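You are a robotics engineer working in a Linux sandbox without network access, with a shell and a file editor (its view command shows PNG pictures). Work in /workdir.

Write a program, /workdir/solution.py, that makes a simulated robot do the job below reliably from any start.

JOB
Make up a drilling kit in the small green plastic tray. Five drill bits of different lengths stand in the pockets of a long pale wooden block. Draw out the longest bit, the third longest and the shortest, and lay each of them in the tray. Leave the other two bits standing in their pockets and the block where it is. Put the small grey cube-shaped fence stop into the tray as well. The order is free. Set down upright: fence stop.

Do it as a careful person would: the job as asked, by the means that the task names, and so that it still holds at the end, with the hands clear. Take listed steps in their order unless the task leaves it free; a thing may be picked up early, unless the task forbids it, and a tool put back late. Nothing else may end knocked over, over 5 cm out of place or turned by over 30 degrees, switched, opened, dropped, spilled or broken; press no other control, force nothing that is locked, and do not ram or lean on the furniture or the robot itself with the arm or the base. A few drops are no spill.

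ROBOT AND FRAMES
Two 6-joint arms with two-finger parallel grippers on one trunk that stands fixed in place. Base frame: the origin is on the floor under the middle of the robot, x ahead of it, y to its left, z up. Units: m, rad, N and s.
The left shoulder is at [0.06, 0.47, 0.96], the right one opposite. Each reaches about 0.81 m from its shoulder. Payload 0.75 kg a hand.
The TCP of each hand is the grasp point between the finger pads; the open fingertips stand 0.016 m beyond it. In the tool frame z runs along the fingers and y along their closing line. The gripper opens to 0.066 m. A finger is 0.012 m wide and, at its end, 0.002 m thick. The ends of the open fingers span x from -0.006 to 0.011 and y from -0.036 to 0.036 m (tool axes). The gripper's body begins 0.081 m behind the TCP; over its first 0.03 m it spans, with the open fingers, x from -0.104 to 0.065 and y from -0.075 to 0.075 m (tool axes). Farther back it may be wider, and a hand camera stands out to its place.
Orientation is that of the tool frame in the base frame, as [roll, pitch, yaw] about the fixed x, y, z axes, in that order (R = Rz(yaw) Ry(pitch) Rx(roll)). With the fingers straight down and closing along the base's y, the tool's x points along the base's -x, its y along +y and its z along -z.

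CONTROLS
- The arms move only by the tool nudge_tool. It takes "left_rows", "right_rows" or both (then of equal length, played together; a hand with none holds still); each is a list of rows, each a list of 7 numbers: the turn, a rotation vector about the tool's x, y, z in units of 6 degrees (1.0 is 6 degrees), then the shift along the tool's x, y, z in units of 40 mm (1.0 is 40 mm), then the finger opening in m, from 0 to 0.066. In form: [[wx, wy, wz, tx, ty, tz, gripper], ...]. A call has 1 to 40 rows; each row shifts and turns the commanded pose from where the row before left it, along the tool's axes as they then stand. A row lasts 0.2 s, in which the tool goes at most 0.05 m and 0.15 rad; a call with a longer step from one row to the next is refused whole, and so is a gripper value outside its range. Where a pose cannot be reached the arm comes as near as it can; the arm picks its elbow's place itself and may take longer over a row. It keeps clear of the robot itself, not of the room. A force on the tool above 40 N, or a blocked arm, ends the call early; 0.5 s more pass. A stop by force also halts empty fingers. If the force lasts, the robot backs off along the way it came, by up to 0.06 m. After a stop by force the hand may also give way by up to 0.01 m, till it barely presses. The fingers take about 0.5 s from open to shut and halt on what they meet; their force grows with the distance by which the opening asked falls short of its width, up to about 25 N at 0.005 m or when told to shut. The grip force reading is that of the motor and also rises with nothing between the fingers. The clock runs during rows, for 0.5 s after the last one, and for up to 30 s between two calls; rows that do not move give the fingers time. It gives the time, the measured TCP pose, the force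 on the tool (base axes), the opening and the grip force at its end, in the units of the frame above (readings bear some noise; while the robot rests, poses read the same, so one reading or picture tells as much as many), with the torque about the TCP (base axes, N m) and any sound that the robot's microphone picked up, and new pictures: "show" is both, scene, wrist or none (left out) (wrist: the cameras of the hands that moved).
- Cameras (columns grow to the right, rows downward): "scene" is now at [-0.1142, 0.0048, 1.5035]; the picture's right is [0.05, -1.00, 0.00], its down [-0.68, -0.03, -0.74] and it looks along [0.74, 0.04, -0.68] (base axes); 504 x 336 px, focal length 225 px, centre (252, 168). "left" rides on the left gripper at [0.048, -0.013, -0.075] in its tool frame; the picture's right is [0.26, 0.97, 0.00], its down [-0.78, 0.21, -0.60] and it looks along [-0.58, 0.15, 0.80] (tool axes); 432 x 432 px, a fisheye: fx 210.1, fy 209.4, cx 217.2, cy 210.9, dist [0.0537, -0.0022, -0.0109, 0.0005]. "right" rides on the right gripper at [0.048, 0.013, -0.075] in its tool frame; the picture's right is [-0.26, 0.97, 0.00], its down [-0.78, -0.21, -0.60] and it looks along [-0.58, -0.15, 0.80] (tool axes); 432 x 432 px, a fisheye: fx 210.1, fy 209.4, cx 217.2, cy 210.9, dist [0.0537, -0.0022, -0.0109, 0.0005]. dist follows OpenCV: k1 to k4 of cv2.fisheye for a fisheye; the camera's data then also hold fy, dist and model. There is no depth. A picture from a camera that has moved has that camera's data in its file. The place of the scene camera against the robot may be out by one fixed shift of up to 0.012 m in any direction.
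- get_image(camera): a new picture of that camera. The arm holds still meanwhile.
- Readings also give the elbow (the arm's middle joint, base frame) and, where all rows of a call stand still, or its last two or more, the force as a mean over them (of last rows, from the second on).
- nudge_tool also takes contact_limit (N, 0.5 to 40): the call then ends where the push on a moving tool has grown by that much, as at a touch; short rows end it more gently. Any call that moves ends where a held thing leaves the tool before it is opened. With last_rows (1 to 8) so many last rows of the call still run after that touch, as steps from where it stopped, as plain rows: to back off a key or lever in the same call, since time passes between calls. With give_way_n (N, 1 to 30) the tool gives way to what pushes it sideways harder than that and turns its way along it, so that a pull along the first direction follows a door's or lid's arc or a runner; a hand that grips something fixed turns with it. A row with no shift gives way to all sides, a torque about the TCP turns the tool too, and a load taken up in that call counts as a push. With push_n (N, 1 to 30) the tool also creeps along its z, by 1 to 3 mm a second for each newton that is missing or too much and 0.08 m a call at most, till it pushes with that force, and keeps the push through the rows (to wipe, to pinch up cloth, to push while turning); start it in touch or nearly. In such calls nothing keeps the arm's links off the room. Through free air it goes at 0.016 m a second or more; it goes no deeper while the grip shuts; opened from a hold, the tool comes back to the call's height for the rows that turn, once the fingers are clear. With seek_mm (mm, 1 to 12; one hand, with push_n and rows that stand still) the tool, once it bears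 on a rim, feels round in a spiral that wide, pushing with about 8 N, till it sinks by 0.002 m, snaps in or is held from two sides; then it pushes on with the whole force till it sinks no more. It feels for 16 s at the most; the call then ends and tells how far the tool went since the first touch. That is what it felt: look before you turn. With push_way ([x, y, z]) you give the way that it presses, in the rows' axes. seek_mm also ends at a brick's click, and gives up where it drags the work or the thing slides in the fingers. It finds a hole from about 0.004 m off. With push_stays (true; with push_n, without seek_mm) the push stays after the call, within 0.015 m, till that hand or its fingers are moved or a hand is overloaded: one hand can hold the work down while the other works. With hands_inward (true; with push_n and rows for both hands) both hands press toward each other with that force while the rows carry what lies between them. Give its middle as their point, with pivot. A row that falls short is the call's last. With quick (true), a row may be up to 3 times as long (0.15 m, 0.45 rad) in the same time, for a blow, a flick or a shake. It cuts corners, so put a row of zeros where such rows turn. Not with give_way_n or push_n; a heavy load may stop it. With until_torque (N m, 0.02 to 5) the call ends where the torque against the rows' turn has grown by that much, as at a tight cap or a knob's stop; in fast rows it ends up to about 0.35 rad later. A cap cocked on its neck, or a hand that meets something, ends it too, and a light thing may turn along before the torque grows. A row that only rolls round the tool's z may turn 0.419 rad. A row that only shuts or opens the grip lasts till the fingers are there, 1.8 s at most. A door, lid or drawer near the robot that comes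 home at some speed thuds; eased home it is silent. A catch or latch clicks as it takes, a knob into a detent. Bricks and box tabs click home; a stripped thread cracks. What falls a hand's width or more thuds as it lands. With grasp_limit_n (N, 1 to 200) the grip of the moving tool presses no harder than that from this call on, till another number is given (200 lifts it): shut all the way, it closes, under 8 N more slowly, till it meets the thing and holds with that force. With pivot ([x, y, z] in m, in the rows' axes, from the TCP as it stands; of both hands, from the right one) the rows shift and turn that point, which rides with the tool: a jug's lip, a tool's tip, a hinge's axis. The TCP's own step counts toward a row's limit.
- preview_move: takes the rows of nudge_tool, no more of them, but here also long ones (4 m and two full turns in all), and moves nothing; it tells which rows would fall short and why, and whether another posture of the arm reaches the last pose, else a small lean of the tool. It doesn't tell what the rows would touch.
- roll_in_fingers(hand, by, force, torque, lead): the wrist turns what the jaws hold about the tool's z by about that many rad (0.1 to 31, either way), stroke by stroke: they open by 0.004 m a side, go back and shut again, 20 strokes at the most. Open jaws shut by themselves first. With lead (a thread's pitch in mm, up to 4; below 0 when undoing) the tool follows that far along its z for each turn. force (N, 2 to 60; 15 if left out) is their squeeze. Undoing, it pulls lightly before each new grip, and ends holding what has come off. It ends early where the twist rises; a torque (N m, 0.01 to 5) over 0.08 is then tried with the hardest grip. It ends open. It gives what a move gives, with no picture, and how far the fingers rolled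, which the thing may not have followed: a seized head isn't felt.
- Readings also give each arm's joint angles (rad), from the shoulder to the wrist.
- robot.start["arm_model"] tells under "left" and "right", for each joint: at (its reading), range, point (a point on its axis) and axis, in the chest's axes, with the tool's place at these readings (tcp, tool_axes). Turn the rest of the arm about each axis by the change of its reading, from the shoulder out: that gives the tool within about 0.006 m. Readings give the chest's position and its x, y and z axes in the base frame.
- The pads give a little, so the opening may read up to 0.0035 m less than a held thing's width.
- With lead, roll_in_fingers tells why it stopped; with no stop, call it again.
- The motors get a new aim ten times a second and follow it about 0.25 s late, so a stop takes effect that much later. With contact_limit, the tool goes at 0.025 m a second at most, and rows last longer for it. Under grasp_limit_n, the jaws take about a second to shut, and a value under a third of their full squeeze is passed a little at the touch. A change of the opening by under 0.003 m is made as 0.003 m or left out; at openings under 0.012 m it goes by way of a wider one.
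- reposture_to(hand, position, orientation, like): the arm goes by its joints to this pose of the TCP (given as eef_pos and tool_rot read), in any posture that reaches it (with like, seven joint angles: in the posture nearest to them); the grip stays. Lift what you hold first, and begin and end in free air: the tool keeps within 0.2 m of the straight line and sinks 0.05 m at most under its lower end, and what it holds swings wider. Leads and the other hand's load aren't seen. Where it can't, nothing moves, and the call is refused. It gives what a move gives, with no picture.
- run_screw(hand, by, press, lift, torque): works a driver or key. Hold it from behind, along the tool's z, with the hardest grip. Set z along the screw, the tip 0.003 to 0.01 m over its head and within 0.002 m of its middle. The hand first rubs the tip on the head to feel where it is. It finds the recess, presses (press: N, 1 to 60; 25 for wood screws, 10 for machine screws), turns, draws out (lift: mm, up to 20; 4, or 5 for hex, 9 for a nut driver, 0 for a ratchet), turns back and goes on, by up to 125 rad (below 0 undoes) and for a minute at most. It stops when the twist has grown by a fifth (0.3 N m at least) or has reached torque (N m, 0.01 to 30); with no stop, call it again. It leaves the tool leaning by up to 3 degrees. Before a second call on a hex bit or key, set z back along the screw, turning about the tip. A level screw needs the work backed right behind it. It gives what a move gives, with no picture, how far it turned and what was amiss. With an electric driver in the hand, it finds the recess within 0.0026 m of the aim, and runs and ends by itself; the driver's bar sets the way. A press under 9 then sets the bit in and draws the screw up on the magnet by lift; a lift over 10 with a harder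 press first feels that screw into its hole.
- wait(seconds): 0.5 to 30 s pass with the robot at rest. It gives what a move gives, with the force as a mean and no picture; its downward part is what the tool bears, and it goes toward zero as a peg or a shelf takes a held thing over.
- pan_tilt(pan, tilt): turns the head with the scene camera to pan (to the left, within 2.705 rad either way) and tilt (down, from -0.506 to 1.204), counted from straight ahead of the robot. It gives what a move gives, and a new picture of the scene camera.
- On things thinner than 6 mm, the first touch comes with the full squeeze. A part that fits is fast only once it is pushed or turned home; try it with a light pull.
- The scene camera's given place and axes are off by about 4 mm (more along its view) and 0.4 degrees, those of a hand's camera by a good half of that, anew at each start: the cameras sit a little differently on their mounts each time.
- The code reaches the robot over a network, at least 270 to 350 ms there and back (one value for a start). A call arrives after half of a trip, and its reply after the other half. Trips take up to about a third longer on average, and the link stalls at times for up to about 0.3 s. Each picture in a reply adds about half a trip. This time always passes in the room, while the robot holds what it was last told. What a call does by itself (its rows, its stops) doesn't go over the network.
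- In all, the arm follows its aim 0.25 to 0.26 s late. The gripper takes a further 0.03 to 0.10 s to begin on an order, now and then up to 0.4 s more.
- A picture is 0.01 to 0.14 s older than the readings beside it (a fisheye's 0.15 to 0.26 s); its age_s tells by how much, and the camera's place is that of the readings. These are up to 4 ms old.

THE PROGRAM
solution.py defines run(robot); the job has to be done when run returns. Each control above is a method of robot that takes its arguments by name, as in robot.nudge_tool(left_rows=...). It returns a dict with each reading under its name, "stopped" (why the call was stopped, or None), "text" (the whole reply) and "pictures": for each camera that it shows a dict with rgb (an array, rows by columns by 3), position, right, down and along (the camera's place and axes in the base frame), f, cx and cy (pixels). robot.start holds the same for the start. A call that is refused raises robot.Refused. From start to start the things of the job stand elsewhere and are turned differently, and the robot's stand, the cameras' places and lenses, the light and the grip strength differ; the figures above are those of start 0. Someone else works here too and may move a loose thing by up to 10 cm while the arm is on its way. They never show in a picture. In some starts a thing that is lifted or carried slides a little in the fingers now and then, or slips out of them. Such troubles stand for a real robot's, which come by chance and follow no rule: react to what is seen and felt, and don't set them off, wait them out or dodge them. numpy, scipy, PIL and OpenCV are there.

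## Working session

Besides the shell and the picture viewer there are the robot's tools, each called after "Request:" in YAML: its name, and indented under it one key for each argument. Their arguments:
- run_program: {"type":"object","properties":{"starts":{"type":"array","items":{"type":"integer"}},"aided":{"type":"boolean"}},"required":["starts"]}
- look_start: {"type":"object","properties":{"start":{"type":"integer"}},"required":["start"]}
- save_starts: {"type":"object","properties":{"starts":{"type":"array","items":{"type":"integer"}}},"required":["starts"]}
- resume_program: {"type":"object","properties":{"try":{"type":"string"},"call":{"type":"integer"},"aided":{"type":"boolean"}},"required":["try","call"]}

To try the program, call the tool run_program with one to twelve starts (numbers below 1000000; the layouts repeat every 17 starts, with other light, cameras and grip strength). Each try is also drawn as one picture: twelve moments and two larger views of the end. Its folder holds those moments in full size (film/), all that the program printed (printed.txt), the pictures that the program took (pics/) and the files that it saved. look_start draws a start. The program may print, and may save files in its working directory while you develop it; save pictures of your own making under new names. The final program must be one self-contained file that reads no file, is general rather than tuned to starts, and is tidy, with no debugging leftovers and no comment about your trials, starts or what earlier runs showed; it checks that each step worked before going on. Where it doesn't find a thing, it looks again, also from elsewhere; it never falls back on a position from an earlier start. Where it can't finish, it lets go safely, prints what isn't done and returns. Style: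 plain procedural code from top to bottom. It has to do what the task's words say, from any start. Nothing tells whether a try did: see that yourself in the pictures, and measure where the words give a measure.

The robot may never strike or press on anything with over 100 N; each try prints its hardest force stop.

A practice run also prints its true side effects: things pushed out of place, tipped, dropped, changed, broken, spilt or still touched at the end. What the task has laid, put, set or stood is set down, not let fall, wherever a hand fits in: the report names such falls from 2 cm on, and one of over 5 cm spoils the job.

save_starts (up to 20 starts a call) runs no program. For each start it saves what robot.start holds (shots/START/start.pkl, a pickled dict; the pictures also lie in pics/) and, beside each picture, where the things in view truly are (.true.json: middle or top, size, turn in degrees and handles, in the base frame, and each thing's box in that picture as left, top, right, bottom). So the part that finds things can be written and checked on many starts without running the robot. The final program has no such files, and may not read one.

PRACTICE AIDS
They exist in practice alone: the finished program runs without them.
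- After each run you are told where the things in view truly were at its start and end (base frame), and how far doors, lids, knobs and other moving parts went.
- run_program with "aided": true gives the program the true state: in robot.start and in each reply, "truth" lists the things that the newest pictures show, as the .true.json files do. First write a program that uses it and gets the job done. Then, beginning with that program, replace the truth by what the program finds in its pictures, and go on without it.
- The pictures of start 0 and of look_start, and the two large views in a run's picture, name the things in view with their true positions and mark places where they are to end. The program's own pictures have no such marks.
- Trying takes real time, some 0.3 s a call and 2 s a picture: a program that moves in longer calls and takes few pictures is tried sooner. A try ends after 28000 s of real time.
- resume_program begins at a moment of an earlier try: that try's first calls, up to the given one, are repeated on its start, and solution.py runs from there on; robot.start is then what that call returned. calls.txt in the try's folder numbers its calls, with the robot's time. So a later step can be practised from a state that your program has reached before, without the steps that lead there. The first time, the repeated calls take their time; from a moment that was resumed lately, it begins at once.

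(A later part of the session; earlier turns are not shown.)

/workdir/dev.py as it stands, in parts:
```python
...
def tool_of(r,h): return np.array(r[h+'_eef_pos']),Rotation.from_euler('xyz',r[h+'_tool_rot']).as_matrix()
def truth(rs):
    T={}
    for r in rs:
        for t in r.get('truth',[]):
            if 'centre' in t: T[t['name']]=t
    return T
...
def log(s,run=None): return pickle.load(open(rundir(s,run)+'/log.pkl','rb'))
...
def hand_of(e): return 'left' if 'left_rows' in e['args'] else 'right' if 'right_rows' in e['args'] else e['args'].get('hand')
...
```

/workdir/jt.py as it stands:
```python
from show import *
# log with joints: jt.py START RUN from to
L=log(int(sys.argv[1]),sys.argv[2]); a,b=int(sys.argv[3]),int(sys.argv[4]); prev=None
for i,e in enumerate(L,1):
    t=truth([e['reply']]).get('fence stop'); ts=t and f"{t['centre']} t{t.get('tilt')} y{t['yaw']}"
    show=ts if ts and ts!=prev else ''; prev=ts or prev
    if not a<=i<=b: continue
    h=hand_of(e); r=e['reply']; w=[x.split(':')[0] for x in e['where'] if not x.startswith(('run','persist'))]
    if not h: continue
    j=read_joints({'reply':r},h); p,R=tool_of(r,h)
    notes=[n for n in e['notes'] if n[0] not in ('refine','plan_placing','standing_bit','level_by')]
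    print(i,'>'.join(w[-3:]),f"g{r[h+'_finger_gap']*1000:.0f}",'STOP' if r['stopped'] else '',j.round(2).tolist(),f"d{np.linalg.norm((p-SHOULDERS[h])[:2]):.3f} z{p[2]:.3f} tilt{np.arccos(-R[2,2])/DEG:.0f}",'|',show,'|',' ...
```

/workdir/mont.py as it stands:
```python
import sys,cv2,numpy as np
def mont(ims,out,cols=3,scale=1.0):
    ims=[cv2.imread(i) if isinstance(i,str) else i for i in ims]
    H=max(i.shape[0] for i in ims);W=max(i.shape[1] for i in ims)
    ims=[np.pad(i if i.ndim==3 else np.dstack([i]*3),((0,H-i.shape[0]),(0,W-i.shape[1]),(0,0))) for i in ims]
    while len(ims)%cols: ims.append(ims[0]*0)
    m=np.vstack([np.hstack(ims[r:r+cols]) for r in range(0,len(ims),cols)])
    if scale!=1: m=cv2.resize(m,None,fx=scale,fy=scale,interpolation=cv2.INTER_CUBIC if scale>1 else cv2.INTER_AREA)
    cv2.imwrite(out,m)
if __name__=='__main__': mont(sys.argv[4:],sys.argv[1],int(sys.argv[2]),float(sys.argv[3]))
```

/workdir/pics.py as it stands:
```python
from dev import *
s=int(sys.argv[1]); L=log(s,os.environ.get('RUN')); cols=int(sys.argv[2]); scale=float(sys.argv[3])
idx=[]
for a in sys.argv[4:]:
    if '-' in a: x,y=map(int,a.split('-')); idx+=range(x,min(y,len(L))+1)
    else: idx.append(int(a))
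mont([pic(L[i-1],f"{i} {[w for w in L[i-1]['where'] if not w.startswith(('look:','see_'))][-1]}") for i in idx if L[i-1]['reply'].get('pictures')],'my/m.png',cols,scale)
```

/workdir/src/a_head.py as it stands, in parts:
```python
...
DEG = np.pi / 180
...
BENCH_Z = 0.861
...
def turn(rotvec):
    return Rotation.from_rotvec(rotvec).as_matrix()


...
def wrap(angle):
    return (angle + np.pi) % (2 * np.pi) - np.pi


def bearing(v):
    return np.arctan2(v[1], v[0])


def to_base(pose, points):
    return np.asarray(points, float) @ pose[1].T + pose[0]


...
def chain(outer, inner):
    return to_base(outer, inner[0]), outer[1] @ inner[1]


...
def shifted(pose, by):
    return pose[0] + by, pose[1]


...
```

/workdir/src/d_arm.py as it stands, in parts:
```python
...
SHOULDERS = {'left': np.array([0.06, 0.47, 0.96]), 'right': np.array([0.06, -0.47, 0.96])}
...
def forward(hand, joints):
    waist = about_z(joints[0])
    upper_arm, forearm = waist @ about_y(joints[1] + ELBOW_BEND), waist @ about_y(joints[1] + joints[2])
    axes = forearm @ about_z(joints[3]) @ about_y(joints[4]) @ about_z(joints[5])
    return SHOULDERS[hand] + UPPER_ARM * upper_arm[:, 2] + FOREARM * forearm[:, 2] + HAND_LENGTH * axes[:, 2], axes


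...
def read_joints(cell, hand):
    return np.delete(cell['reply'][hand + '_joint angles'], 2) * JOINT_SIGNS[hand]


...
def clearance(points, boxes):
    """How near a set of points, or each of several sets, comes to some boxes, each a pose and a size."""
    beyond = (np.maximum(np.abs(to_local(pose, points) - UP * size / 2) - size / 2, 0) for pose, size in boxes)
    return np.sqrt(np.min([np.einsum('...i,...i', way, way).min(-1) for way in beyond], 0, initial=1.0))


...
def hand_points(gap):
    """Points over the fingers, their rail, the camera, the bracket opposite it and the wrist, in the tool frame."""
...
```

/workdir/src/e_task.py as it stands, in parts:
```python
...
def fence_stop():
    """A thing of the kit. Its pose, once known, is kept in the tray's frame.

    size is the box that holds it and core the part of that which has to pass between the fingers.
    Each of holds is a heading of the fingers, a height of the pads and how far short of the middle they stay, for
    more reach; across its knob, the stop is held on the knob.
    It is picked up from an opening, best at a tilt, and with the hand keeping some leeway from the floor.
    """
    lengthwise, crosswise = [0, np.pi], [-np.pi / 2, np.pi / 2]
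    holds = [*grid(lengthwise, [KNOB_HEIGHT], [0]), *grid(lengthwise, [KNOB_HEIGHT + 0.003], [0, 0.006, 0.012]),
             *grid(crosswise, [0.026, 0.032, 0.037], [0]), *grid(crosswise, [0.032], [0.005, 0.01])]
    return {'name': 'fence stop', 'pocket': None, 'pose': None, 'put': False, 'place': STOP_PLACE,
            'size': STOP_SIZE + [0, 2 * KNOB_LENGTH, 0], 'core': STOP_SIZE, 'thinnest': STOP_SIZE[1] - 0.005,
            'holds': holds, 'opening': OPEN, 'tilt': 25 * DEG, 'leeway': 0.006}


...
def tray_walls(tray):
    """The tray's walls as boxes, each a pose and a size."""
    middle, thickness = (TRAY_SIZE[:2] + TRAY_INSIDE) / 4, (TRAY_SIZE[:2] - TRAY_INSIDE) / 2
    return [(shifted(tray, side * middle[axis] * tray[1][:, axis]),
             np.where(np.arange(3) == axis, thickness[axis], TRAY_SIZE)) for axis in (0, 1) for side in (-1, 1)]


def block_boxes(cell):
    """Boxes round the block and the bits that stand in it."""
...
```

```bash
cd /workdir && cat runs/040_start136/printed.txt; python3 jt.py 136 040 1 200 | cut -c1-260
```

```text
target 0.752 now 0.712
target 0.752 now 0.78
Trouble: something is in the way of the right hand.
[]
calls 97 pictures 19
1 park_both>park>swing_to g66  [0.47, -0.56, 1.91, -0.08, 1.66, 0.46] d0.209 z1.116 tilt9 | [0.711, -0.197, 0.884] t0 y57.0 | 
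2 park_both>park>swing_to g66  [-0.47, -0.56, 1.9, 0.08, 1.66, -0.46] d0.209 z1.117 tilt9 |  | 
4 find_block>go_over>swing_to g66  [-0.57, 0.14, 1.58, -0.26, 0.65, 0.36] d0.538 z1.063 tilt46 |  | 
5 find_block>go_over>travel g66  [-0.58, 0.14, 1.58, -0.25, 0.63, 0.34] d0.541 z1.070 tilt47 |  | miss[-0.7 -1.2 -1.5]
6 find_block>set_gap g66  [-0.58, 0.14, 1.57, -0.25, 0.63, 0.34] d0.541 z1.071 tilt47 |  | 
7 find_block>look g66  [-0.58, 0.14, 1.57, -0.25, 0.63, 0.34] d0.541 z1.072 tilt47 |  | fit_block[548.4  92.9 862.2]-136,[-0.7 -0.5]
8 park_both>park>swing_to g66  [0.47, -0.57, 1.91, -0.07, 1.66, 0.47] d0.210 z1.117 tilt9 |  | 
11 look_at>go_over>swing_to g66  [0.78, -0.14, 1.86, 0.0, 0.84, -0.0] d0.425 z1.054 tilt34 |  | 
12 look_at>go_over>travel g66  [0.79, -0.1, 2.0, -0.0, 0.62, 0.0] d0.430 z1.004 tilt36 |  | miss[-1.6  2.7  2.8]
13 find_tray>look_at>set_gap g66  [0.79, -0.1, 2.0, -0.0, 0.62, 0.0] d0.430 z1.003 tilt36 |  | 
14 find_tray>look_at>look g66  [0.79, -0.1, 2.0, -0.0, 0.61, 0.0] d0.429 z1.002 tilt35 |  | fit_tray[ 429.4 -101.2  850.2]-44,[-0.5  3. ]
15 rise>move_to>travel g66  [0.78, -0.14, 1.88, 0.0, 0.78, -0.0] d0.430 z1.053 tilt36 |  | miss[ 0.7 -0.7  0. ]
16 look_at>go_over>swing_to g66  [0.39, 0.52, 0.98, -0.01, 1.08, -0.05] d0.606 z1.042 tilt32 |  | 
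17 look_at>go_over>travel g66  [0.39, 0.63, 0.98, -0.01, 0.96, -0.06] d0.632 z0.989 tilt33 |  | miss[-0.6 -2.3 -0.8]
18 find_stop>look_at>set_gap g66  [0.39, 0.63, 0.98, -0.01, 0.96, -0.06] d0.633 z0.989 tilt33 |  | 
19 find_stop>look_at>look g66  [0.39, 0.63, 0.98, -0.01, 0.96, -0.06] d0.633 z0.989 tilt33 |  | fit_stop[ 715.1 -190.9  867.2]55,[0. 0.]
20 rise>move_to>travel g66  [0.39, 0.5, 0.99, -0.01, 1.08, -0.06] d0.603 z1.048 tilt32 |  | miss[-0.1  0.  -4.6]
21 go_over>swing_to g66  [0.4, 0.54, 0.99, -0.0, 0.94, -0.06] d0.630 z1.042 tilt39 |  | 
22 go_over>travel g66  [0.4, 0.65, 1.16, -0.01, 0.64, -0.05] d0.648 z0.942 tilt40 | [0.759, -0.149, 0.884] t0 y57.0 | miss[-1.1  1.2 -2. ]
23 set_gap g12  [0.4, 0.65, 1.17, -0.02, 0.63, -0.05] d0.648 z0.940 tilt40 | [0.761, -0.147, 0.884] t0 y57.0 | 
24 move_to>travel g12  [0.4, 0.71, 1.23, -0.01, 0.5, -0.05] d0.650 z0.887 tilt40 |  | miss[1.1 2.  3. ]
25 travel g12  [0.4, 0.91, 0.99, -0.01, 0.32, -0.05] d0.717 z0.882 tilt53 |  | miss[ 0.1 -1.6 -0.5]
26 travel g12  [0.4, 0.7, 1.23, -0.0, 0.29, -0.06] d0.678 z0.923 tilt53 |  | miss[-1.2 -0.1 -6.9]
27 rise>move_to>travel g12  [0.4, 0.6, 0.99, -0.01, 0.64, -0.05] d0.676 z1.048 tilt52 |  | miss[-1.  -0.8 -2.4]
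28 look_at>go_over>swing_to g12  [0.4, 0.57, 0.99, -0.01, 0.97, -0.05] d0.628 z1.019 tilt35 |  | 
29 look_at>go_over>travel g12  [0.4, 0.68, 0.95, -0.01, 0.85, -0.05] d0.658 z0.984 tilt38 |  | miss[0.5 0.4 1.4]
30 find_stop>look_at>set_gap g66  [0.4, 0.68, 0.96, -0.01, 0.84, -0.05] d0.658 z0.982 tilt38 |  | 
31 find_stop>look_at>look g66  [0.4, 0.68, 0.96, -0.01, 0.84, -0.05] d0.658 z0.982 tilt38 |  | fit_stop[ 762.8 -141.9  869.3]54,[0. 0.]
32 rise>move_to>travel g66  [0.4, 0.53, 0.99, -0.01, 0.96, -0.05] d0.625 z1.047 tilt38 |  | miss[-0.2  0.4 -4.6]
33 look_at>go_over>swing_to g66  [0.44, 0.56, 0.98, -0.01, 0.87, -0.05] d0.643 z1.040 tilt41 |  | 
34 look_at>go_over>travel g66  [0.44, 0.7, 0.98, -0.01, 0.72, -0.05] d0.673 z0.972 tilt43 |  | miss[ 0.8 -0.1 -2.1]
35 find_stop>look_at>set_gap g66  [0.44, 0.7, 0.97, -0.01, 0.72, -0.05] d0.673 z0.972 tilt43 |  | 
36 find_stop>look_at>look g66  [0.44, 0.7, 0.97, -0.01, 0.71, -0.05] d0.674 z0.973 tilt43 |  | fit_stop[ 766.3 -139.   869.8]55,[0. 0.]
37 rise>move_to>travel g66  [0.44, 0.56, 0.97, -0.01, 0.87, -0.04] d0.645 z1.046 tilt42 |  | miss[-0.8  0.9 -6.6]
38 look_at>go_over>swing_to g66  [0.44, 0.56, 0.97, -0.0, 0.87, -0.06] d0.645 z1.045 tilt42 |  | 
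39 look_at>go_over>travel g66  [0.44, 0.72, 0.94, -0.01, 0.73, -0.06] d0.678 z0.970 tilt43 |  | miss[ 0.8 -0.2 -3.9]
40 find_stop>look_at>set_gap g66  [0.44, 0.72, 0.94, -0.01, 0.73, -0.06] d0.678 z0.970 tilt43 |  | 
41 find_stop>look_at>look g66  [0.44, 0.72, 0.94, -0.01, 0.73, -0.06] d0.678 z0.971 tilt43 |  | fit_stop[ 764.1 -139.7  868.1]55,[0. 0.] plan_grip
42 rise>move_to>travel g66  [0.44, 0.56, 0.98, -0.02, 0.87, -0.05] d0.644 z1.044 tilt42 |  | miss[ 1.3 -0.1 -7.3]
43 pick_up>go_over>swing_to g66  [0.37, 0.68, 0.97, 0.49, 0.49, -0.62] d0.705 z1.037 tilt61 |  | 
44 pick_up>go_over>travel g66  [0.37, 0.91, 0.9, 0.8, 0.33, -0.93] d0.739 z0.938 tilt64 |  | miss[ 1.5 -2.1  1.3]
45 take>pick_up>set_gap g66  [0.37, 0.91, 0.9, 0.8, 0.33, -0.93] d0.739 z0.938 tilt64 |  | 
46 pick_up>move_to>travel g66  [0.37, 0.91, 0.9, 0.75, 0.34, -0.9] d0.738 z0.935 tilt63 |  | miss[-0.8 -0.3 -2.1]
47 pick_up>move_to>travel g66  [0.37, 0.91, 0.9, 0.78, 0.33, -0.93] d0.739 z0.938 tilt64 |  | miss[0.2 0.4 1.1]
48 take>pick_up>look g66  [0.37, 0.91, 0.9, 0.78, 0.33, -0.93] d0.739 z0.938 tilt64 |  | refit_stop[ 761.2 -133.7  867.9]57,[0. 0.]
49 pick_up>move_to>travel g66  [0.38, 0.92, 0.89, 0.85, 0.34, -1.0] d0.740 z0.935 tilt64 |  | miss[ 0.3  2.1 -2.9]
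50 pick_up>move_to>travel g66  [0.37, 0.92, 0.89, 0.82, 0.36, -0.97] d0.739 z0.933 tilt63 |  | miss[-0.2  0.3 -4.8]
51 pick_up>move_to>travel g66  [0.37, 0.92, 0.89, 0.82, 0.36, -0.98] d0.739 z0.933 tilt63 |  | miss[-0.7  0.8 -4.9]
52 pick_up>move_to>travel g66  [0.37, 0.92, 0.9, 0.85, 0.35, -1.0] d0.738 z0.935 tilt64 |  | miss[-0.6  0.3 -2.3]
53 take>pick_up>look g66  [0.37, 0.92, 0.9, 0.85, 0.35, -1.0] d0.738 z0.935 tilt64 |  | refit_stop[ 761.3 -133.   866.4]57,[0. 0.]
54 pick_up>move_to>travel g66  [0.38, 1.12, 0.61, 0.69, 0.39, -0.83] d0.766 z0.899 tilt64 |  | miss[ 1.  -1.5  6.5]
55 pick_up>move_to>travel g66  [0.38, 1.13, 0.61, 0.71, 0.39, -0.85] d0.766 z0.896 tilt64 |  | miss[ 0.4 -0.5  4.2]
56 pick_up>move_to>travel g66  [0.38, 1.14, 0.6, 0.68, 0.4, -0.82] d0.766 z0.889 tilt63 |  | miss[-0.2 -0.2 -3.8]
57 pick_up>move_to>travel g66  [0.38, 1.14, 0.6, 0.69, 0.4, -0.83] d0.766 z0.888 tilt63 |  | miss[-0.2  0.  -3.4]
58 pick_up>grasp>set_gap g43  [0.38, 1.14, 0.61, 0.7, 0.4, -0.85] d0.765 z0.888 tilt63 | [0.759, -0.14, 0.884] t0 y51.0 | 
59 rise>move_to>travel g43  [0.38, 0.87, 0.96, 0.86, 0.35, -1.01] d0.729 z0.939 tilt63 | [0.725, -0.152, 0.934] t0 y51.0 | miss[-2.   3.4 -9.4]
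60 rise>move_to>travel g43  [0.38, 0.86, 0.96, 0.82, 0.35, -0.97] d0.729 z0.949 tilt63 | [0.727, -0.155, 0.945] t0 y51.0 | miss[-0.1 -0.1  1.4]
61 take>pick_up>look g43  [0.38, 0.85, 0.96, 0.82, 0.35, -0.97] d0.729 z0.950 tilt63 |  | refit_stop[ 729.8 -142.8  929.9]50,[0. 0.] fit_held_stop[ 729.8 -142.8  929.9]50,[0. 0.]
62 put_in_tray>carry_over>travel g43  [1.06, 0.9, 0.96, -1.14, 1.85, 2.09] d0.514 z0.953 tilt72 | [0.456, -0.146, 0.938] t9 y-42.0 | 
63 put_in_tray>carry_over>travel g43  [1.02, 1.01, 0.66, -1.02, 2.01, 1.84] d0.513 z0.952 tilt65 | [0.452, -0.145, 0.936] t3 y-48.0 | miss[-2.2  1.5  2.7]
64 bring>put_in_tray>look g43  [1.02, 1.02, 0.66, -1.02, 2.01, 1.84] d0.513 z0.952 tilt65 |  | refit_stop None fit_held_stop None fit_tray None
65 rise>move_to>travel g43  [1.05, 0.66, 0.98, -1.02, 2.06, 1.82] d0.456 z1.055 tilt65 | [0.408, -0.182, 1.04] t3 y-48.0 | miss[ 1.9  0.8 -4.8]
66 look_at>go_over>swing_to g43  [0.79, -0.09, 1.86, -0.01, 0.83, -0.05] d0.430 z1.032 tilt31 | [0.364, -0.159, 1.022] t32 y62.0 | 
67 look_at>go_over>travel g43  [0.79, -0.08, 1.97, -0.0, 0.67, -0.06] d0.431 z1.002 tilt33 | [0.366, -0.159, 0.992] t29 y61.0 | miss[1.5 1.7 9.2]
68 find_tray>look_at>look g43  [0.79, -0.08, 1.97, -0.0, 0.67, -0.06] d0.431 z1.002 tilt33 |  | refit_stop[ 362.2 -160.1  975.4]60,[20.7 18.2] fit_held_stop[ 362.2 -160.1  975.4]60,[20.7 18.2] fit_tray[465.5 -38.5 864.3]-53,[-1.5  0.8]
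69 rise>move_to>travel g43  [0.79, -0.11, 1.82, -0.02, 0.85, -0.05] d0.433 z1.058 tilt34 | [0.369, -0.159, 1.048] t29 y61.0 | miss[ 3.  -0.1  1.5]
70 put_in_tray>go_over>swing_to g43  [1.07, 0.67, 0.98, -1.0, 2.18, 1.88] d0.433 z1.055 tilt67 | [0.378, -0.186, 1.039] t5 y-54.0 | 
71 put_in_tray>go_over>travel g43  [1.05, 0.86, 0.74, -1.04, 2.19, 1.82] d0.469 z1.025 tilt66 | [0.405, -0.162, 1.01] t4 y-54.0 | miss[-72.6 -66.5  73.6]
72 bring>put_in_tray>look g43  [1.05, 0.86, 0.74, -1.04, 2.19, 1.82] d0.469 z1.025 tilt66 | [0.406, -0.162, 1.01] t4 y-54.0 | refit_stop[ 408.8 -162.8  993.5]-67,[0. 0.] fit_held_stop[ 408.8 -162.8  993.5]-67,[0. 0.] fit_tray None
73 set_down>move_to>travel g43  [1.0, 0.87, 1.13, -0.88, 1.91, 2.2] d0.453 z0.903 tilt66 | [0.414, -0.199, 0.887] t2 y-56.0 | miss[ -66.4 -104.7   -2.3]
74 set_down>move_to>ease_off g43  [1.05, 0.63, 1.32, -0.88, 1.99, 2.15] d0.410 z0.980 tilt67 | [0.373, -0.217, 0.964] t4 y-55.0 | 
75 rise>move_to>travel g43  [1.05, 0.57, 1.16, -0.97, 2.11, 1.96] d0.417 z1.053 tilt67 | [0.378, -0.211, 1.037] t4 y-54.0 | miss[ 4.1  5.5 15.1]
76 rise>move_to>travel g43  [1.05, 0.56, 1.24, -0.94, 2.09, 2.02] d0.407 z1.039 tilt67 | [0.372, -0.219, 1.023] t4 y-55.0 | miss[-1.8 -2.5  1. ]
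77 put_in_tray>carry_over>travel g43  [1.01, 0.72, 0.86, -0.82, 2.19, 1.47] d0.441 z1.033 tilt57 | [0.384, -0.182, 1.017] t30 y-49.0 | 
78 put_in_tray>carry_over>travel g43  [1.13, 0.56, 1.29, -1.2, 2.04, 0.71] d0.427 z1.063 tilt79 | [0.382, -0.201, 1.052] t68 y-28.0 | miss[-101.8 -114.   110.6]
79 bring>put_in_tray>look g43  [1.13, 0.56, 1.29, -1.2, 2.04, 0.71] d0.427 z1.063 tilt79 | [0.381, -0.201, 1.053] t68 y-28.0 | refit_stop None fit_held_stop None fit_tray None
80 look_at>go_over>swing_to g43  [0.82, 0.08, 1.62, -0.02, 0.87, -0.09] d0.487 z1.047 tilt33 | [0.396, -0.11, 1.037] t30 y64.0 | 
81 look_at>go_over>travel g43  [0.82, 0.1, 1.76, -0.02, 0.68, -0.08] d0.489 z0.999 tilt34 | [0.4, -0.11, 0.989] t29 y63.0 | miss[1.1 0.5 3.9]
82 find_tray>look_at>look g43  [0.82, 0.1, 1.76, -0.02, 0.68, -0.07] d0.489 z0.999 tilt34 | [0.399, -0.11, 0.988] t29 y63.0 | refit_stop[ 393.9 -110.4  970.8]61,[19.4 18. ] fit_held_stop[ 393.9 -110.4  970.8]61,[19.4 18. ] fit_tray[466.1 -24.4 862. ]-56,[-1.4 
83 rise>move_to>travel g43  [0.82, 0.07, 1.62, -0.02, 0.86, -0.08] d0.489 z1.053 tilt34 | [0.399, -0.11, 1.043] t29 y63.0 | miss[-1.3 -0.9 -2.5]
84 put_in_tray>go_over>swing_to g43  [0.44, 0.67, 0.98, 1.09, 1.66, -1.79] d0.537 z1.043 tilt63 | [0.44, -0.084, 1.038] t3 y136.0 | 
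85 put_in_tray>go_over>travel g43  [0.47, 1.01, 0.7, 1.11, 1.61, -1.84] d0.592 z0.942 tilt64 | [0.48, -0.047, 0.937] t5 y136.0 | miss[ 0.8  0.4 -0.7]
86 bring>put_in_tray>look g43  [0.47, 1.01, 0.7, 1.11, 1.61, -1.84] d0.592 z0.942 tilt64 |  | refit_stop None fit_held_stop None fit_tray[443.4 -28.1 863.4]-52,[2.  2.6]
87 set_down>move_to>travel g43  [0.49, 1.12, 0.61, 1.06, 1.67, -1.83] d0.584 z0.898 tilt63 | [0.465, -0.044, 0.892] t1 y141.0 | miss[ 1.  -0.3 -1.4]
88 set_down>touch_down>travel g43  [0.49, 1.13, 0.61, 1.07, 1.67, -1.85] d0.583 z0.893 tilt63 | [0.464, -0.044, 0.887] t1 y141.0 | miss[ 0.3 -0.2  5.4]
89 put_in_tray>set_down>set_gap g54  [0.49, 1.15, 0.6, 1.07, 1.68, -1.85] d0.583 z0.885 tilt63 |  | 
90 rise>move_to>travel g54  [0.47, 0.84, 0.97, 1.05, 1.66, -1.91] d0.541 z0.955 tilt63 |  | miss[-0.3  1.9 -5.5]
91 rise>move_to>travel g54  [0.45, 0.65, 0.98, 1.07, 1.76, -1.76] d0.514 z1.053 tilt63 |  | miss[ 0.1 -1.9 -2.3]
92 look_at>go_over>swing_to g54  [0.82, 0.14, 1.56, -0.03, 0.88, -0.05] d0.505 z1.041 tilt32 |  | 
93 look_at>go_over>travel g54  [0.83, 0.14, 1.73, -0.03, 0.67, -0.04] d0.501 z0.996 tilt35 |  | miss[-1.4  0.1 -1.3]
94 find_stop>look_at>set_gap g66  [0.83, 0.14, 1.73, -0.04, 0.67, -0.04] d0.501 z0.996 tilt35 |  | 
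95 find_stop>look_at>look g66  [0.83, 0.14, 1.73, -0.04, 0.67, -0.04] d0.501 z0.996 tilt35 |  | fit_stop[458.8 -43.2 861.2]-41,[0. 0.] fit_tray[456.9 -24.4 853.9]-54,[1.5 0.6]
96 rise>move_to>travel g66  [0.83, 0.09, 1.57, -0.04, 0.87, -0.04] d0.500 z1.060 tilt35 |  | miss[-1.4 -1.6  0. ]
97 park_both>park>swing_to g66  [-0.47, -0.57, 1.91, 0.04, 1.66, -0.5] d0.208 z1.116 tilt8 |  | 
```

View /workdir/runs/040_start136/film.png

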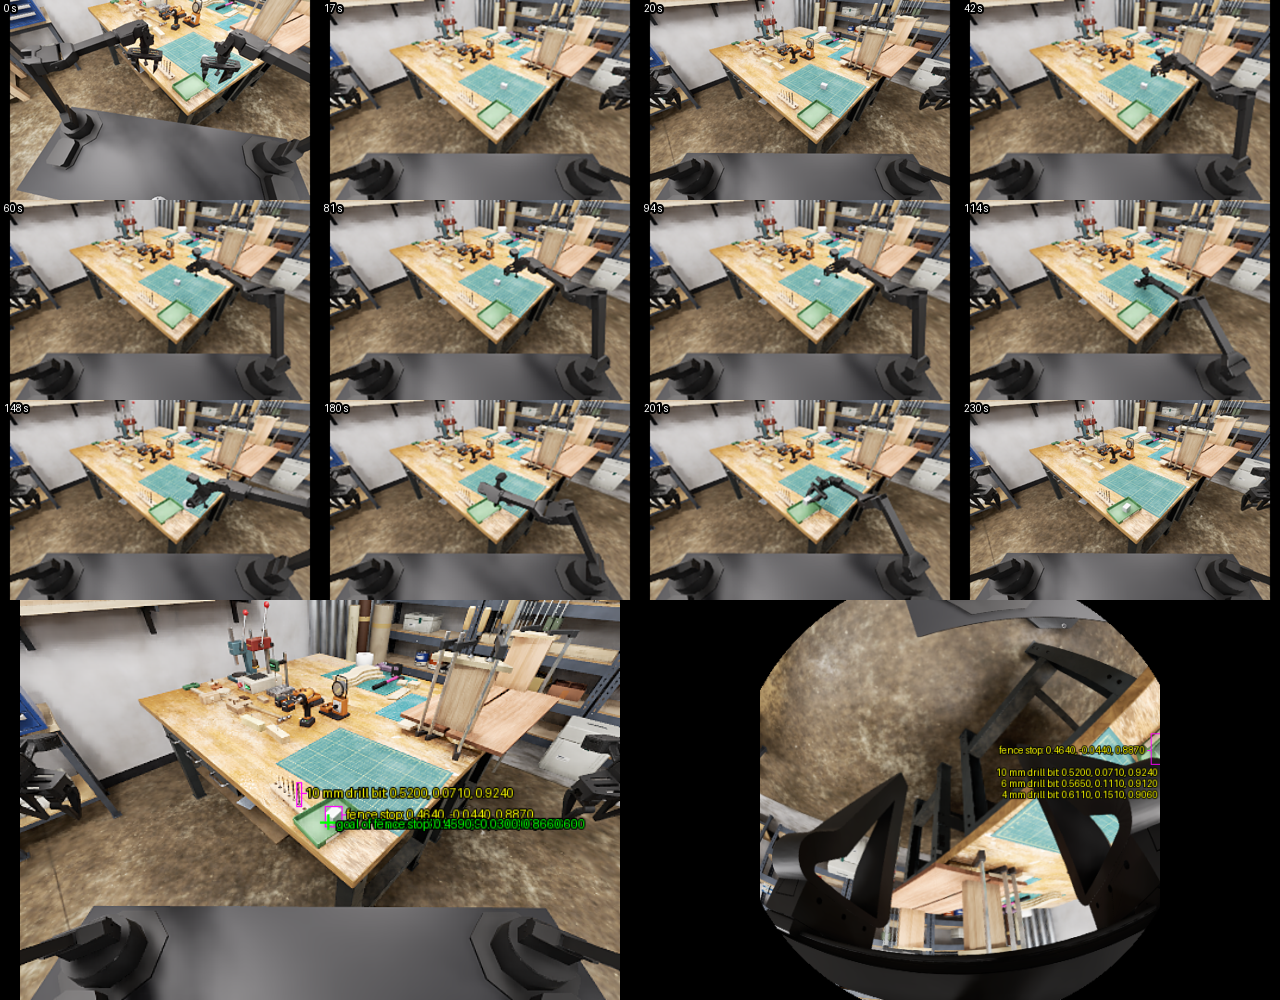

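```bash
cd /workdir && python3 - <<'E'
from show import *
L=log(136,'040'); prev={}
for i,e in enumerate(L,1):
    T=truth([e['reply']])
    for k,v in T.items():
        s=(tuple(v['centre']),v['yaw'])
        if k!='fence stop' and prev.get(k)!=s: print(i,k,s, e['where'][-3:])
        prev[k]=s
for i in range(60,80):
    r=L[i-1]['reply']; print(i, np.round(r['right_ft_force'],0), r['stopped'], r['text'][:200].replace('\n',' ') if i in (62,70,71,73,77,78) else '')
E
```

```text
1 10 mm drill bit ((0.502, 0.05, 0.924), -135.0) ['park_both:908', 'park:903', 'swing_to:774']
1 6 mm drill bit ((0.544, 0.092, 0.912), -135.0) ['park_both:908', 'park:903', 'swing_to:774']
1 4 mm drill bit ((0.587, 0.134, 0.906), -135.0) ['park_both:908', 'park:903', 'swing_to:774']
1 kit tray ((0.424, -0.099, 0.877), -45.0) ['park_both:908', 'park:903', 'swing_to:774']
1 8 mm drill bit ((0.523, 0.071, 0.918), -135.0) ['park_both:908', 'park:903', 'swing_to:774']
1 drill bit block ((0.544, 0.092, 0.872), -135.0) ['park_both:908', 'park:903', 'swing_to:774']
1 5 mm drill bit ((0.566, 0.113, 0.909), -135.0) ['park_both:908', 'park:903', 'swing_to:774']
12 cutting mat ((0.767, -0.182, 0.861), -132.0) ['look_at:1069', 'go_over:895', 'travel:841']
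19 bar clamp ((0.913, -0.638, 1.183), -113.0) ['find_stop:1145', 'look_at:1072', 'look:925']Traceback (most recent call last):
  File "<stdin>", line 6, in <module>
KeyError: 'yaw'
```

```bash
cd /workdir && RUN=040 python3 pics.py 136 3 1.0 61-86
```

```text
(no output)
```

```bash
cd /workdir && python3 - <<'E'
from show import *
L=log(136,'040'); prev={}
for i,e in enumerate(L,1):
    T=truth([e['reply']])
    for k,v in T.items():
        if k not in ('kit tray','drill bit block'): continue
        s=(tuple(v['centre']),v.get('yaw'))
        if prev.get(k)!=s: print(i,k,s, e['where'][-3:])
        prev[k]=s
for i in range(60,80):
    r=L[i-1]['reply']; print(i, np.round(r['right_ft_force'],0), r['stopped'], r['text'][:300].replace('\n',' ') if i in (62,70,71,73,77,78) else '')
E
```

```text
1 kit tray ((0.424, -0.099, 0.877), -45.0) ['park_both:908', 'park:903', 'swing_to:774']
1 drill bit block ((0.544, 0.092, 0.872), -135.0) ['park_both:908', 'park:903', 'swing_to:774']
62 kit tray ((0.454, -0.043, 0.877), -50.0) ['put_in_tray:1290', 'carry_over:1270', 'travel:841']
62 drill bit block ((0.556, 0.102, 0.872), -137.0) ['put_in_tray:1290', 'carry_over:1270', 'travel:841']
73 kit tray ((0.453, -0.044, 0.879), -50.0) ['set_down:1277', 'move_to:855', 'travel:841']
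74 kit tray ((0.459, -0.03, 0.877), -51.0) ['set_down:1277', 'move_to:861', 'ease_off:847']
74 drill bit block ((0.565, 0.111, 0.872), -139.0) ['set_down:1277', 'move_to:861', 'ease_off:847']
60 [18.  7. -7.] None 
61 [18.  6. -6.] None 
62 [-10. -21.   1.] None time: 137.4 left_eef_pos: [0.2499, 0.5503, 1.1176] left_tool_rot: [3.138, 0.164, 3.128] left_ft_force: [1.0, 0.2, 0.7] left_wrist_torque: [-0.01, 0.0, 0.01] left_finger_gap: 0.066 left_finger_force: 0.0 left_joint angles: [-0.469, -0.581, 0.0, 1.913, 0.072, 1.663, -0.473] left_elbow: [-0.043, 0.4181
63 [-14. -25.  -1.] None 
64 [-15. -23.  -1.] None 
65 [13. 20.  0.] None 
66 [ 1.  2. -9.] None 
67 [1. 1. 6.] None 
68 [1. 2. 5.] None 
69 [  2.   1. -10.] None 
70 [-12. -19.  -4.] None time: 158.1 left_eef_pos: [0.2498, 0.5503, 1.1177] left_tool_rot: [3.136, 0.164, 3.126] left_ft_force: [0.7, -0.2, -0.2] left_wrist_torque: [0.0, 0.01, -0.01] left_finger_gap: 0.066 left_finger_force: 0.1 left_joint angles: [-0.469, -0.581, 0.0, 1.913, 0.072, 1.663, -0.473] left_elbow: [-0.043, 0.41
71 [-14. -22.  -3.] None time: 159.7 left_eef_pos: [0.2498, 0.5503, 1.1177] left_tool_rot: [3.136, 0.164, 3.126] left_ft_force: [0.6, -0.3, -0.4] left_wrist_torque: [-0.03, 0.02, -0.01] left_finger_gap: 0.066 left_finger_force: 0.1 left_joint angles: [-0.469, -0.581, 0.0, 1.913, 0.072, 1.663, -0.473] left_elbow: [-0.043, 0.
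72 [-13. -21.  -3.] None 
73 [-3. -3.  7.] None time: 168.0 left_eef_pos: [0.2498, 0.5502, 1.1177] left_tool_rot: [3.136, 0.164, 3.126] left_ft_force: [0.5, 1.1, -0.8] left_wrist_torque: [0.0, -0.01, -0.02] left_finger_gap: 0.066 left_finger_force: 0.0 left_joint angles: [-0.469, -0.581, 0.0, 1.913, 0.072, 1.663, -0.473] left_elbow: [-0.043, 0.41
74 [10. 16. -2.] None 
75 [ -0.   0. -10.] None 
76 [ 8. 17. -1.] None 
77 [-12. -20.  -5.] None time: 179.6 left_eef_pos: [0.2498, 0.5502, 1.1177] left_tool_rot: [3.136, 0.164, 3.126] left_ft_force: [0.5, 0.1, 0.0] left_wrist_torque: [-0.01, 0.03, -0.02] left_finger_gap: 0.066 left_finger_force: 0.1 left_joint angles: [-0.469, -0.581, 0.0, 1.913, 0.072, 1.663, -0.473] left_elbow: [-0.043, 0.41
78 [ 9. 19. -3.] None time: 182.7 left_eef_pos: [0.2498, 0.5502, 1.1177] left_tool_rot: [3.136, 0.164, 3.126] left_ft_force: [0.6, 1.2, -0.4] left_wrist_torque: [-0.04, -0.04, 0.02] left_finger_gap: 0.066 left_finger_force: 0.0 left_joint angles: [-0.469, -0.583, 0.0, 1.913, 0.072, 1.663, -0.473] left_elbow: [-0.043, 0.4
79 [ 8. 18. -3.] None 
```

View /workdir/my/m.png

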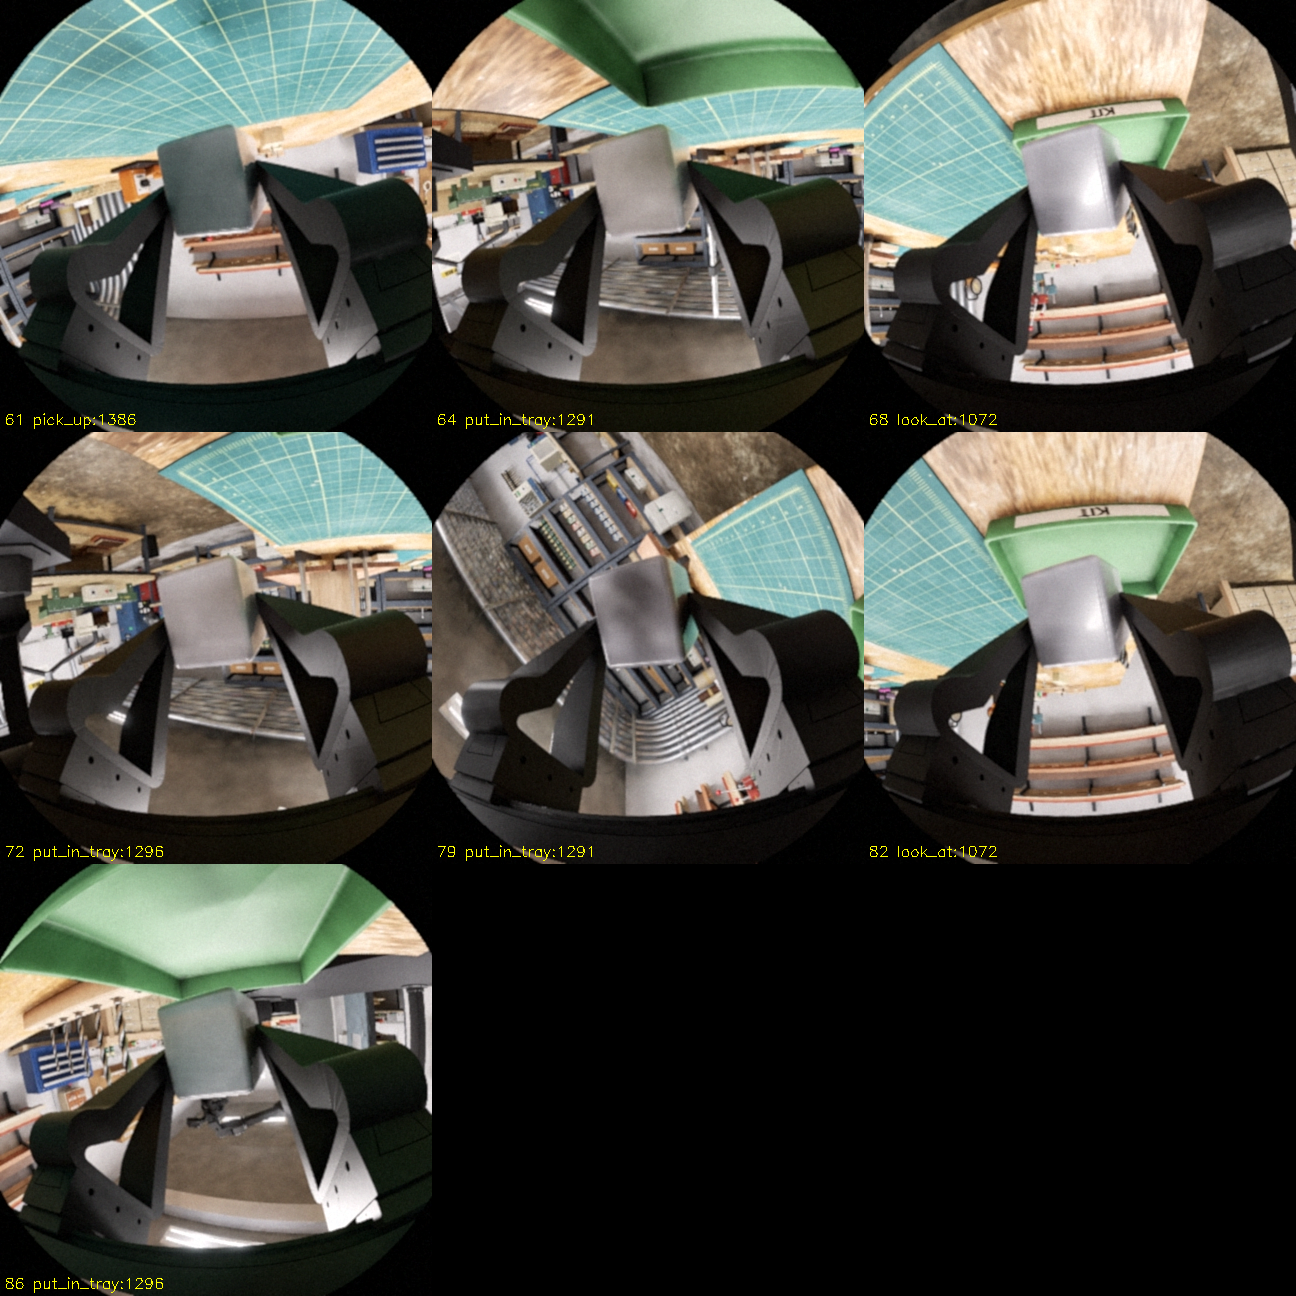

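```bash
cd /workdir && cat dev.py | head -60; cat > t91.py <<'E'
from show import *
import glob
# for each carry of the stop: tilt, heading off outward, lowest hand point on the commanded path
rows=[]
for f in sorted(glob.glob('runs/*/log.pkl')):
    run,s=f.split('/')[1].split('_start')
    if int(run)<int(sys.argv[1]): continue
    try: L=pickle.load(open(f,'rb'))
    except Exception as x: continue
    i=0
    while i<len(L):
        e=L[i]
        if e['where'][-1].startswith('travel') and e['where'][-2].startswith('carry_over'):
            h=hand_of(e); c=e['cell']; load=c[h]['load']
            j=i
            while j+1<len(L) and L[j+1]['where']==e['where']: j+=1
            pose=forward(h,c[h]['aim']); start=forward(h,read_joints({'reply':L[i-1]['reply']},h)+c[h]['offsets']); d=start[0]-pose[0]
            low=9; near=9; mt=0
            boxes=tray_walls(c['tray'])+block_boxes(c)
            for k in range(i,j+1):
                for row in L[k]['args'][h+'_rows']:
                    pose=chain(pose,(np.array(row[3:6])*0.04,turn(np.array(row[:3])*6*DEG)))
                    P=to_base(shifted(pose,d),hand_points(0.04)); low=min(low,P[:,2].min()); near=min(near,clearance(P,boxes)); mt=max(mt,np.arccos(-pose[1][2,2]))
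            p,R=tool_of(L[j]['reply'],h)
            off=wrap(bearing(R[:,2])-bearing(p-SHOULDERS[h]))
            print(run,s,load['thing']['name'][:9],f"tilt {np.arccos(-R[2,2])/DEG:.0f} maxtilt {mt/DEG:.0f} off {off/DEG:.0f} low {(low-BENCH_Z)*1000:.0f} near {near*1000:.0f} from {np.linalg.norm((start[0]-SHOULDERS[h])[:2]):.3f}")
            i=j
        i+=1
E
python3 t91.py 30 > my/t91.txt; grep fence my/t91.txt | sort -k6 -n | awk '{print}' | tail -70
```

```text
import pickle,glob,time,json,sys,os
for f in sorted(glob.glob('/workdir/src/[a-y]_*.py')): exec(compile(open(f).read(),f,'exec'))
from mont import mont
np.set_printoptions(precision=1,suppress=True,linewidth=190)
def tool_of(r,h): return np.array(r[h+'_eef_pos']),Rotation.from_euler('xyz',r[h+'_tool_rot']).as_matrix()
def truth(rs):
    T={}
    for r in rs:
        for t in r.get('truth',[]):
            if 'centre' in t: T[t['name']]=t
    return T
def tpose(t): return standing(t['centre'][0],t['centre'][1],t['yaw']*DEG)
def perr(p,q):
    if p is None: return 'None'
    w=turn_between(q[1],p[1])
    if abs(w[2])>np.pi/2: w=turn_between(q[1],p[1]@about_z(np.pi))
    return f'{(p[0]-q[0])*1000} {w/DEG}'
def canvas(v,k=2): return cv2.resize(np.clip(v['rgb'][:,:,::-1],0,255).astype(np.uint8),None,fx=k,fy=k,interpolation=cv2.INTER_CUBIC)
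def dots(im,v,P,col=(0,0,255),k=2):
    for p in project(v,P): cv2.circle(im,tuple(((p+.5)*k).astype(int)),1,col,-1)
def rundir(s,run=None):
    return sorted(glob.glob(f'/workdir/runs/{run or "*"}_start{s}'))[-1]
def log(s,run=None): return pickle.load(open(rundir(s,run)+'/log.pkl','rb'))
def truth0(s):
    T=truth([{'truth':json.load(open(f))['things']} for f in glob.glob(f'/workdir/shots/{s%17}/pics/*.true.json')])
    b=standing(*(np.array(T['10 mm drill bit']['centre'][:2])+.0424),45*DEG)
    return {'tray':tpose(T['kit tray']),'block':b,'stop':tpose(T['fence stop'])}
class Replay:
    def __init__(s,r): s.r=r
    def __getattr__(s,n): return lambda **k: s.r
def hand_of(e): return 'left' if 'left_rows' in e['args'] else 'right' if 'right_rows' in e['args'] else e['args'].get('hand')
def relook(e):
    import copy
    c=copy.deepcopy(e['cell']); c['robot']=Replay(e['reply']); c['reply']=e['reply']; h=hand_of(e)
    return c,h,look(c,h)
def pic(e,label=None):
    p=list(e['reply']['pictures'].values())[0]; im=np.ascontiguousarray(np.asarray(p['rgb'])[:,:,::-1]).astype(np.uint8)
    if label: cv2.putText(im,label,(4,im.shape[0]-8),0,0.5,(0,255,255),1)
    return im
def edges(size,n=25):
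    c=box_corners(size); return np.vstack([np.linspace(a,b,n) for a,b in itertools.combinations(c,2) if (np.abs(a-b)>1e-9).sum()==1])
def show_contours(v,contours,pose,k=2,base=None):
    im=canvas(v,k) if base is None else base
    for image,least,contour in contours:
        P,Tn=contour(to_local(pose,v['pose'][0])); W=to_base(pose,P)
        f,n,w=match_edges(v,image,W,Tn@pose[1].T,2,least); px=project(v,W); e=((px-f)*n).sum(1); seen=is_seen(v,px)
        for p,ee,ww,s in zip(px,e,w,seen):
            if s: cv2.circle(im,tuple(((p+.5)*k).astype(int)),2,(255,0,0) if ww<=.2 else (0,0,255) if abs(ee)>=1.3 else (0,255,255),-1)
    return im
036 279 fence sto tilt 17 maxtilt 22 off -56 low 60 near 34 from 0.563
031 224 fence sto tilt 22 maxtilt 27 off 25 low 64 near 34 from 0.569
031 227 fence sto tilt 22 maxtilt 25 off -28 low 59 near 34 from 0.570
031 180 fence sto tilt 23 maxtilt 27 off -21 low 64 near 34 from 0.578
035 276 fence sto tilt 23 maxtilt 27 off 1 low 63 near 30 from 0.600
031 177 fence sto tilt 24 maxtilt 28 off -21 low 53 near 32 from 0.599
031 296 fence sto tilt 24 maxtilt 27 off -22 low 58 near 34 from 0.600
035 279 fence sto tilt 24 maxtilt 29 off -11 low 71 near 45 from 0.598
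036 1010 fence sto tilt 24 maxtilt 28 off -11 low 71 near 45 from 0.599
036 219 fence sto tilt 24 maxtilt 27 off -18 low 53 near 33 from 0.604
031 205 fence sto tilt 25 maxtilt 28 off 83 low 62 near 39 from 0.529
031 219 fence sto tilt 25 maxtilt 27 off -26 low 55 near 34 from 0.605
035 264 fence sto tilt 25 maxtilt 27 off 87 low 54 near 29 from 0.503
035 290 fence sto tilt 25 maxtilt 28 off -3 low 64 near 37 from 0.533
036 177 fence sto tilt 25 maxtilt 28 off -10 low 72 near 43 from 0.599
036 279 fence sto tilt 25 maxtilt 28 off -13 low 59 near 38 from 0.556
036 279 fence sto tilt 25 maxtilt 28 off 24 low 72 near 44 from 0.601
037 177 fence sto tilt 25 maxtilt 28 off 20 low 85 near 57 from 0.594
037 177 fence sto tilt 25 maxtilt 30 off 22 low 67 near 42 from 0.560
031 284 fence sto tilt 26 maxtilt 29 off -20 low 54 near 33 from 0.614
035 1009 fence sto tilt 26 maxtilt 26 off 94 low 56 near 28 from 0.570
035 229 fence sto tilt 26 maxtilt 28 off -85 low 55 near 36 from 0.587
035 273 fence sto tilt 26 maxtilt 28 off -2 low 59 near 30 from 0.479
036 1009 fence sto tilt 26 maxtilt 26 off 104 low 61 near 32 from 0.569
035 1005 fence sto tilt 27 maxtilt 29 off -9 low 73 near 51 from 0.605
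035 1005 fence sto tilt 28 maxtilt 29 off -9 low 50 near 33 from 0.602
035 1005 fence sto tilt 28 maxtilt 33 off -7 low 66 near 40 from 0.613
035 183 fence sto tilt 28 maxtilt 33 off -4 low 53 near 25 from 0.603
035 202 fence sto tilt 28 maxtilt 31 off -19 low 56 near 34 from 0.619
036 1005 fence sto tilt 28 maxtilt 33 off -8 low 62 near 34 from 0.609
036 276 fence sto tilt 32 maxtilt 36 off -12 low 66 near 25 from 0.636
035 152 fence sto tilt 33 maxtilt 38 off -5 low 54 near 35 from 0.644
036 152 fence sto tilt 33 maxtilt 38 off -5 low 68 near 46 from 0.645
031 254 fence sto tilt 35 maxtilt 38 off -13 low 60 near 38 from 0.644
031 238 fence sto tilt 43 maxtilt 46 off -8 low 46 near 23 from 0.676
031 212 fence sto tilt 45 maxtilt 48 off -18 low 66 near 40 from 0.638
031 234 fence sto tilt 45 maxtilt 48 off -14 low 65 near 42 from 0.664
034 1014 fence sto tilt 45 maxtilt 49 off -14 low 55 near 33 from 0.665
035 1014 fence sto tilt 45 maxtilt 48 off -14 low 52 near 34 from 0.665
036 1014 fence sto tilt 45 maxtilt 48 off -15 low 52 near 33 from 0.664
036 144 fence sto tilt 45 maxtilt 48 off -8 low 65 near 40 from 0.642
036 183 fence sto tilt 45 maxtilt 48 off -6 low 65 near 37 from 0.663
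036 212 fence sto tilt 45 maxtilt 48 off -13 low 64 near 38 from 0.641
037 144 fence sto tilt 45 maxtilt 48 off -7 low 78 near 53 from 0.638
037 144 fence sto tilt 45 maxtilt 50 off -5 low 69 near 45 from 0.511
037 183 fence sto tilt 45 maxtilt 50 off 4 low 65 near 40 from 0.602
037 183 fence sto tilt 46 maxtilt 49 off 2 low 88 near 57 from 0.662
039 1020 fence sto tilt 65 maxtilt 80 off -93 low 22 near 0 from 0.735Traceback (most recent call last):
  File "/workdir/t91.py", line 13, in <module>
    if e['where'][-1].startswith('travel') and e['where'][-2].startswith('carry_over'):
                                               ~~~~~~~~~~^^^^
IndexError: list index out of range
```

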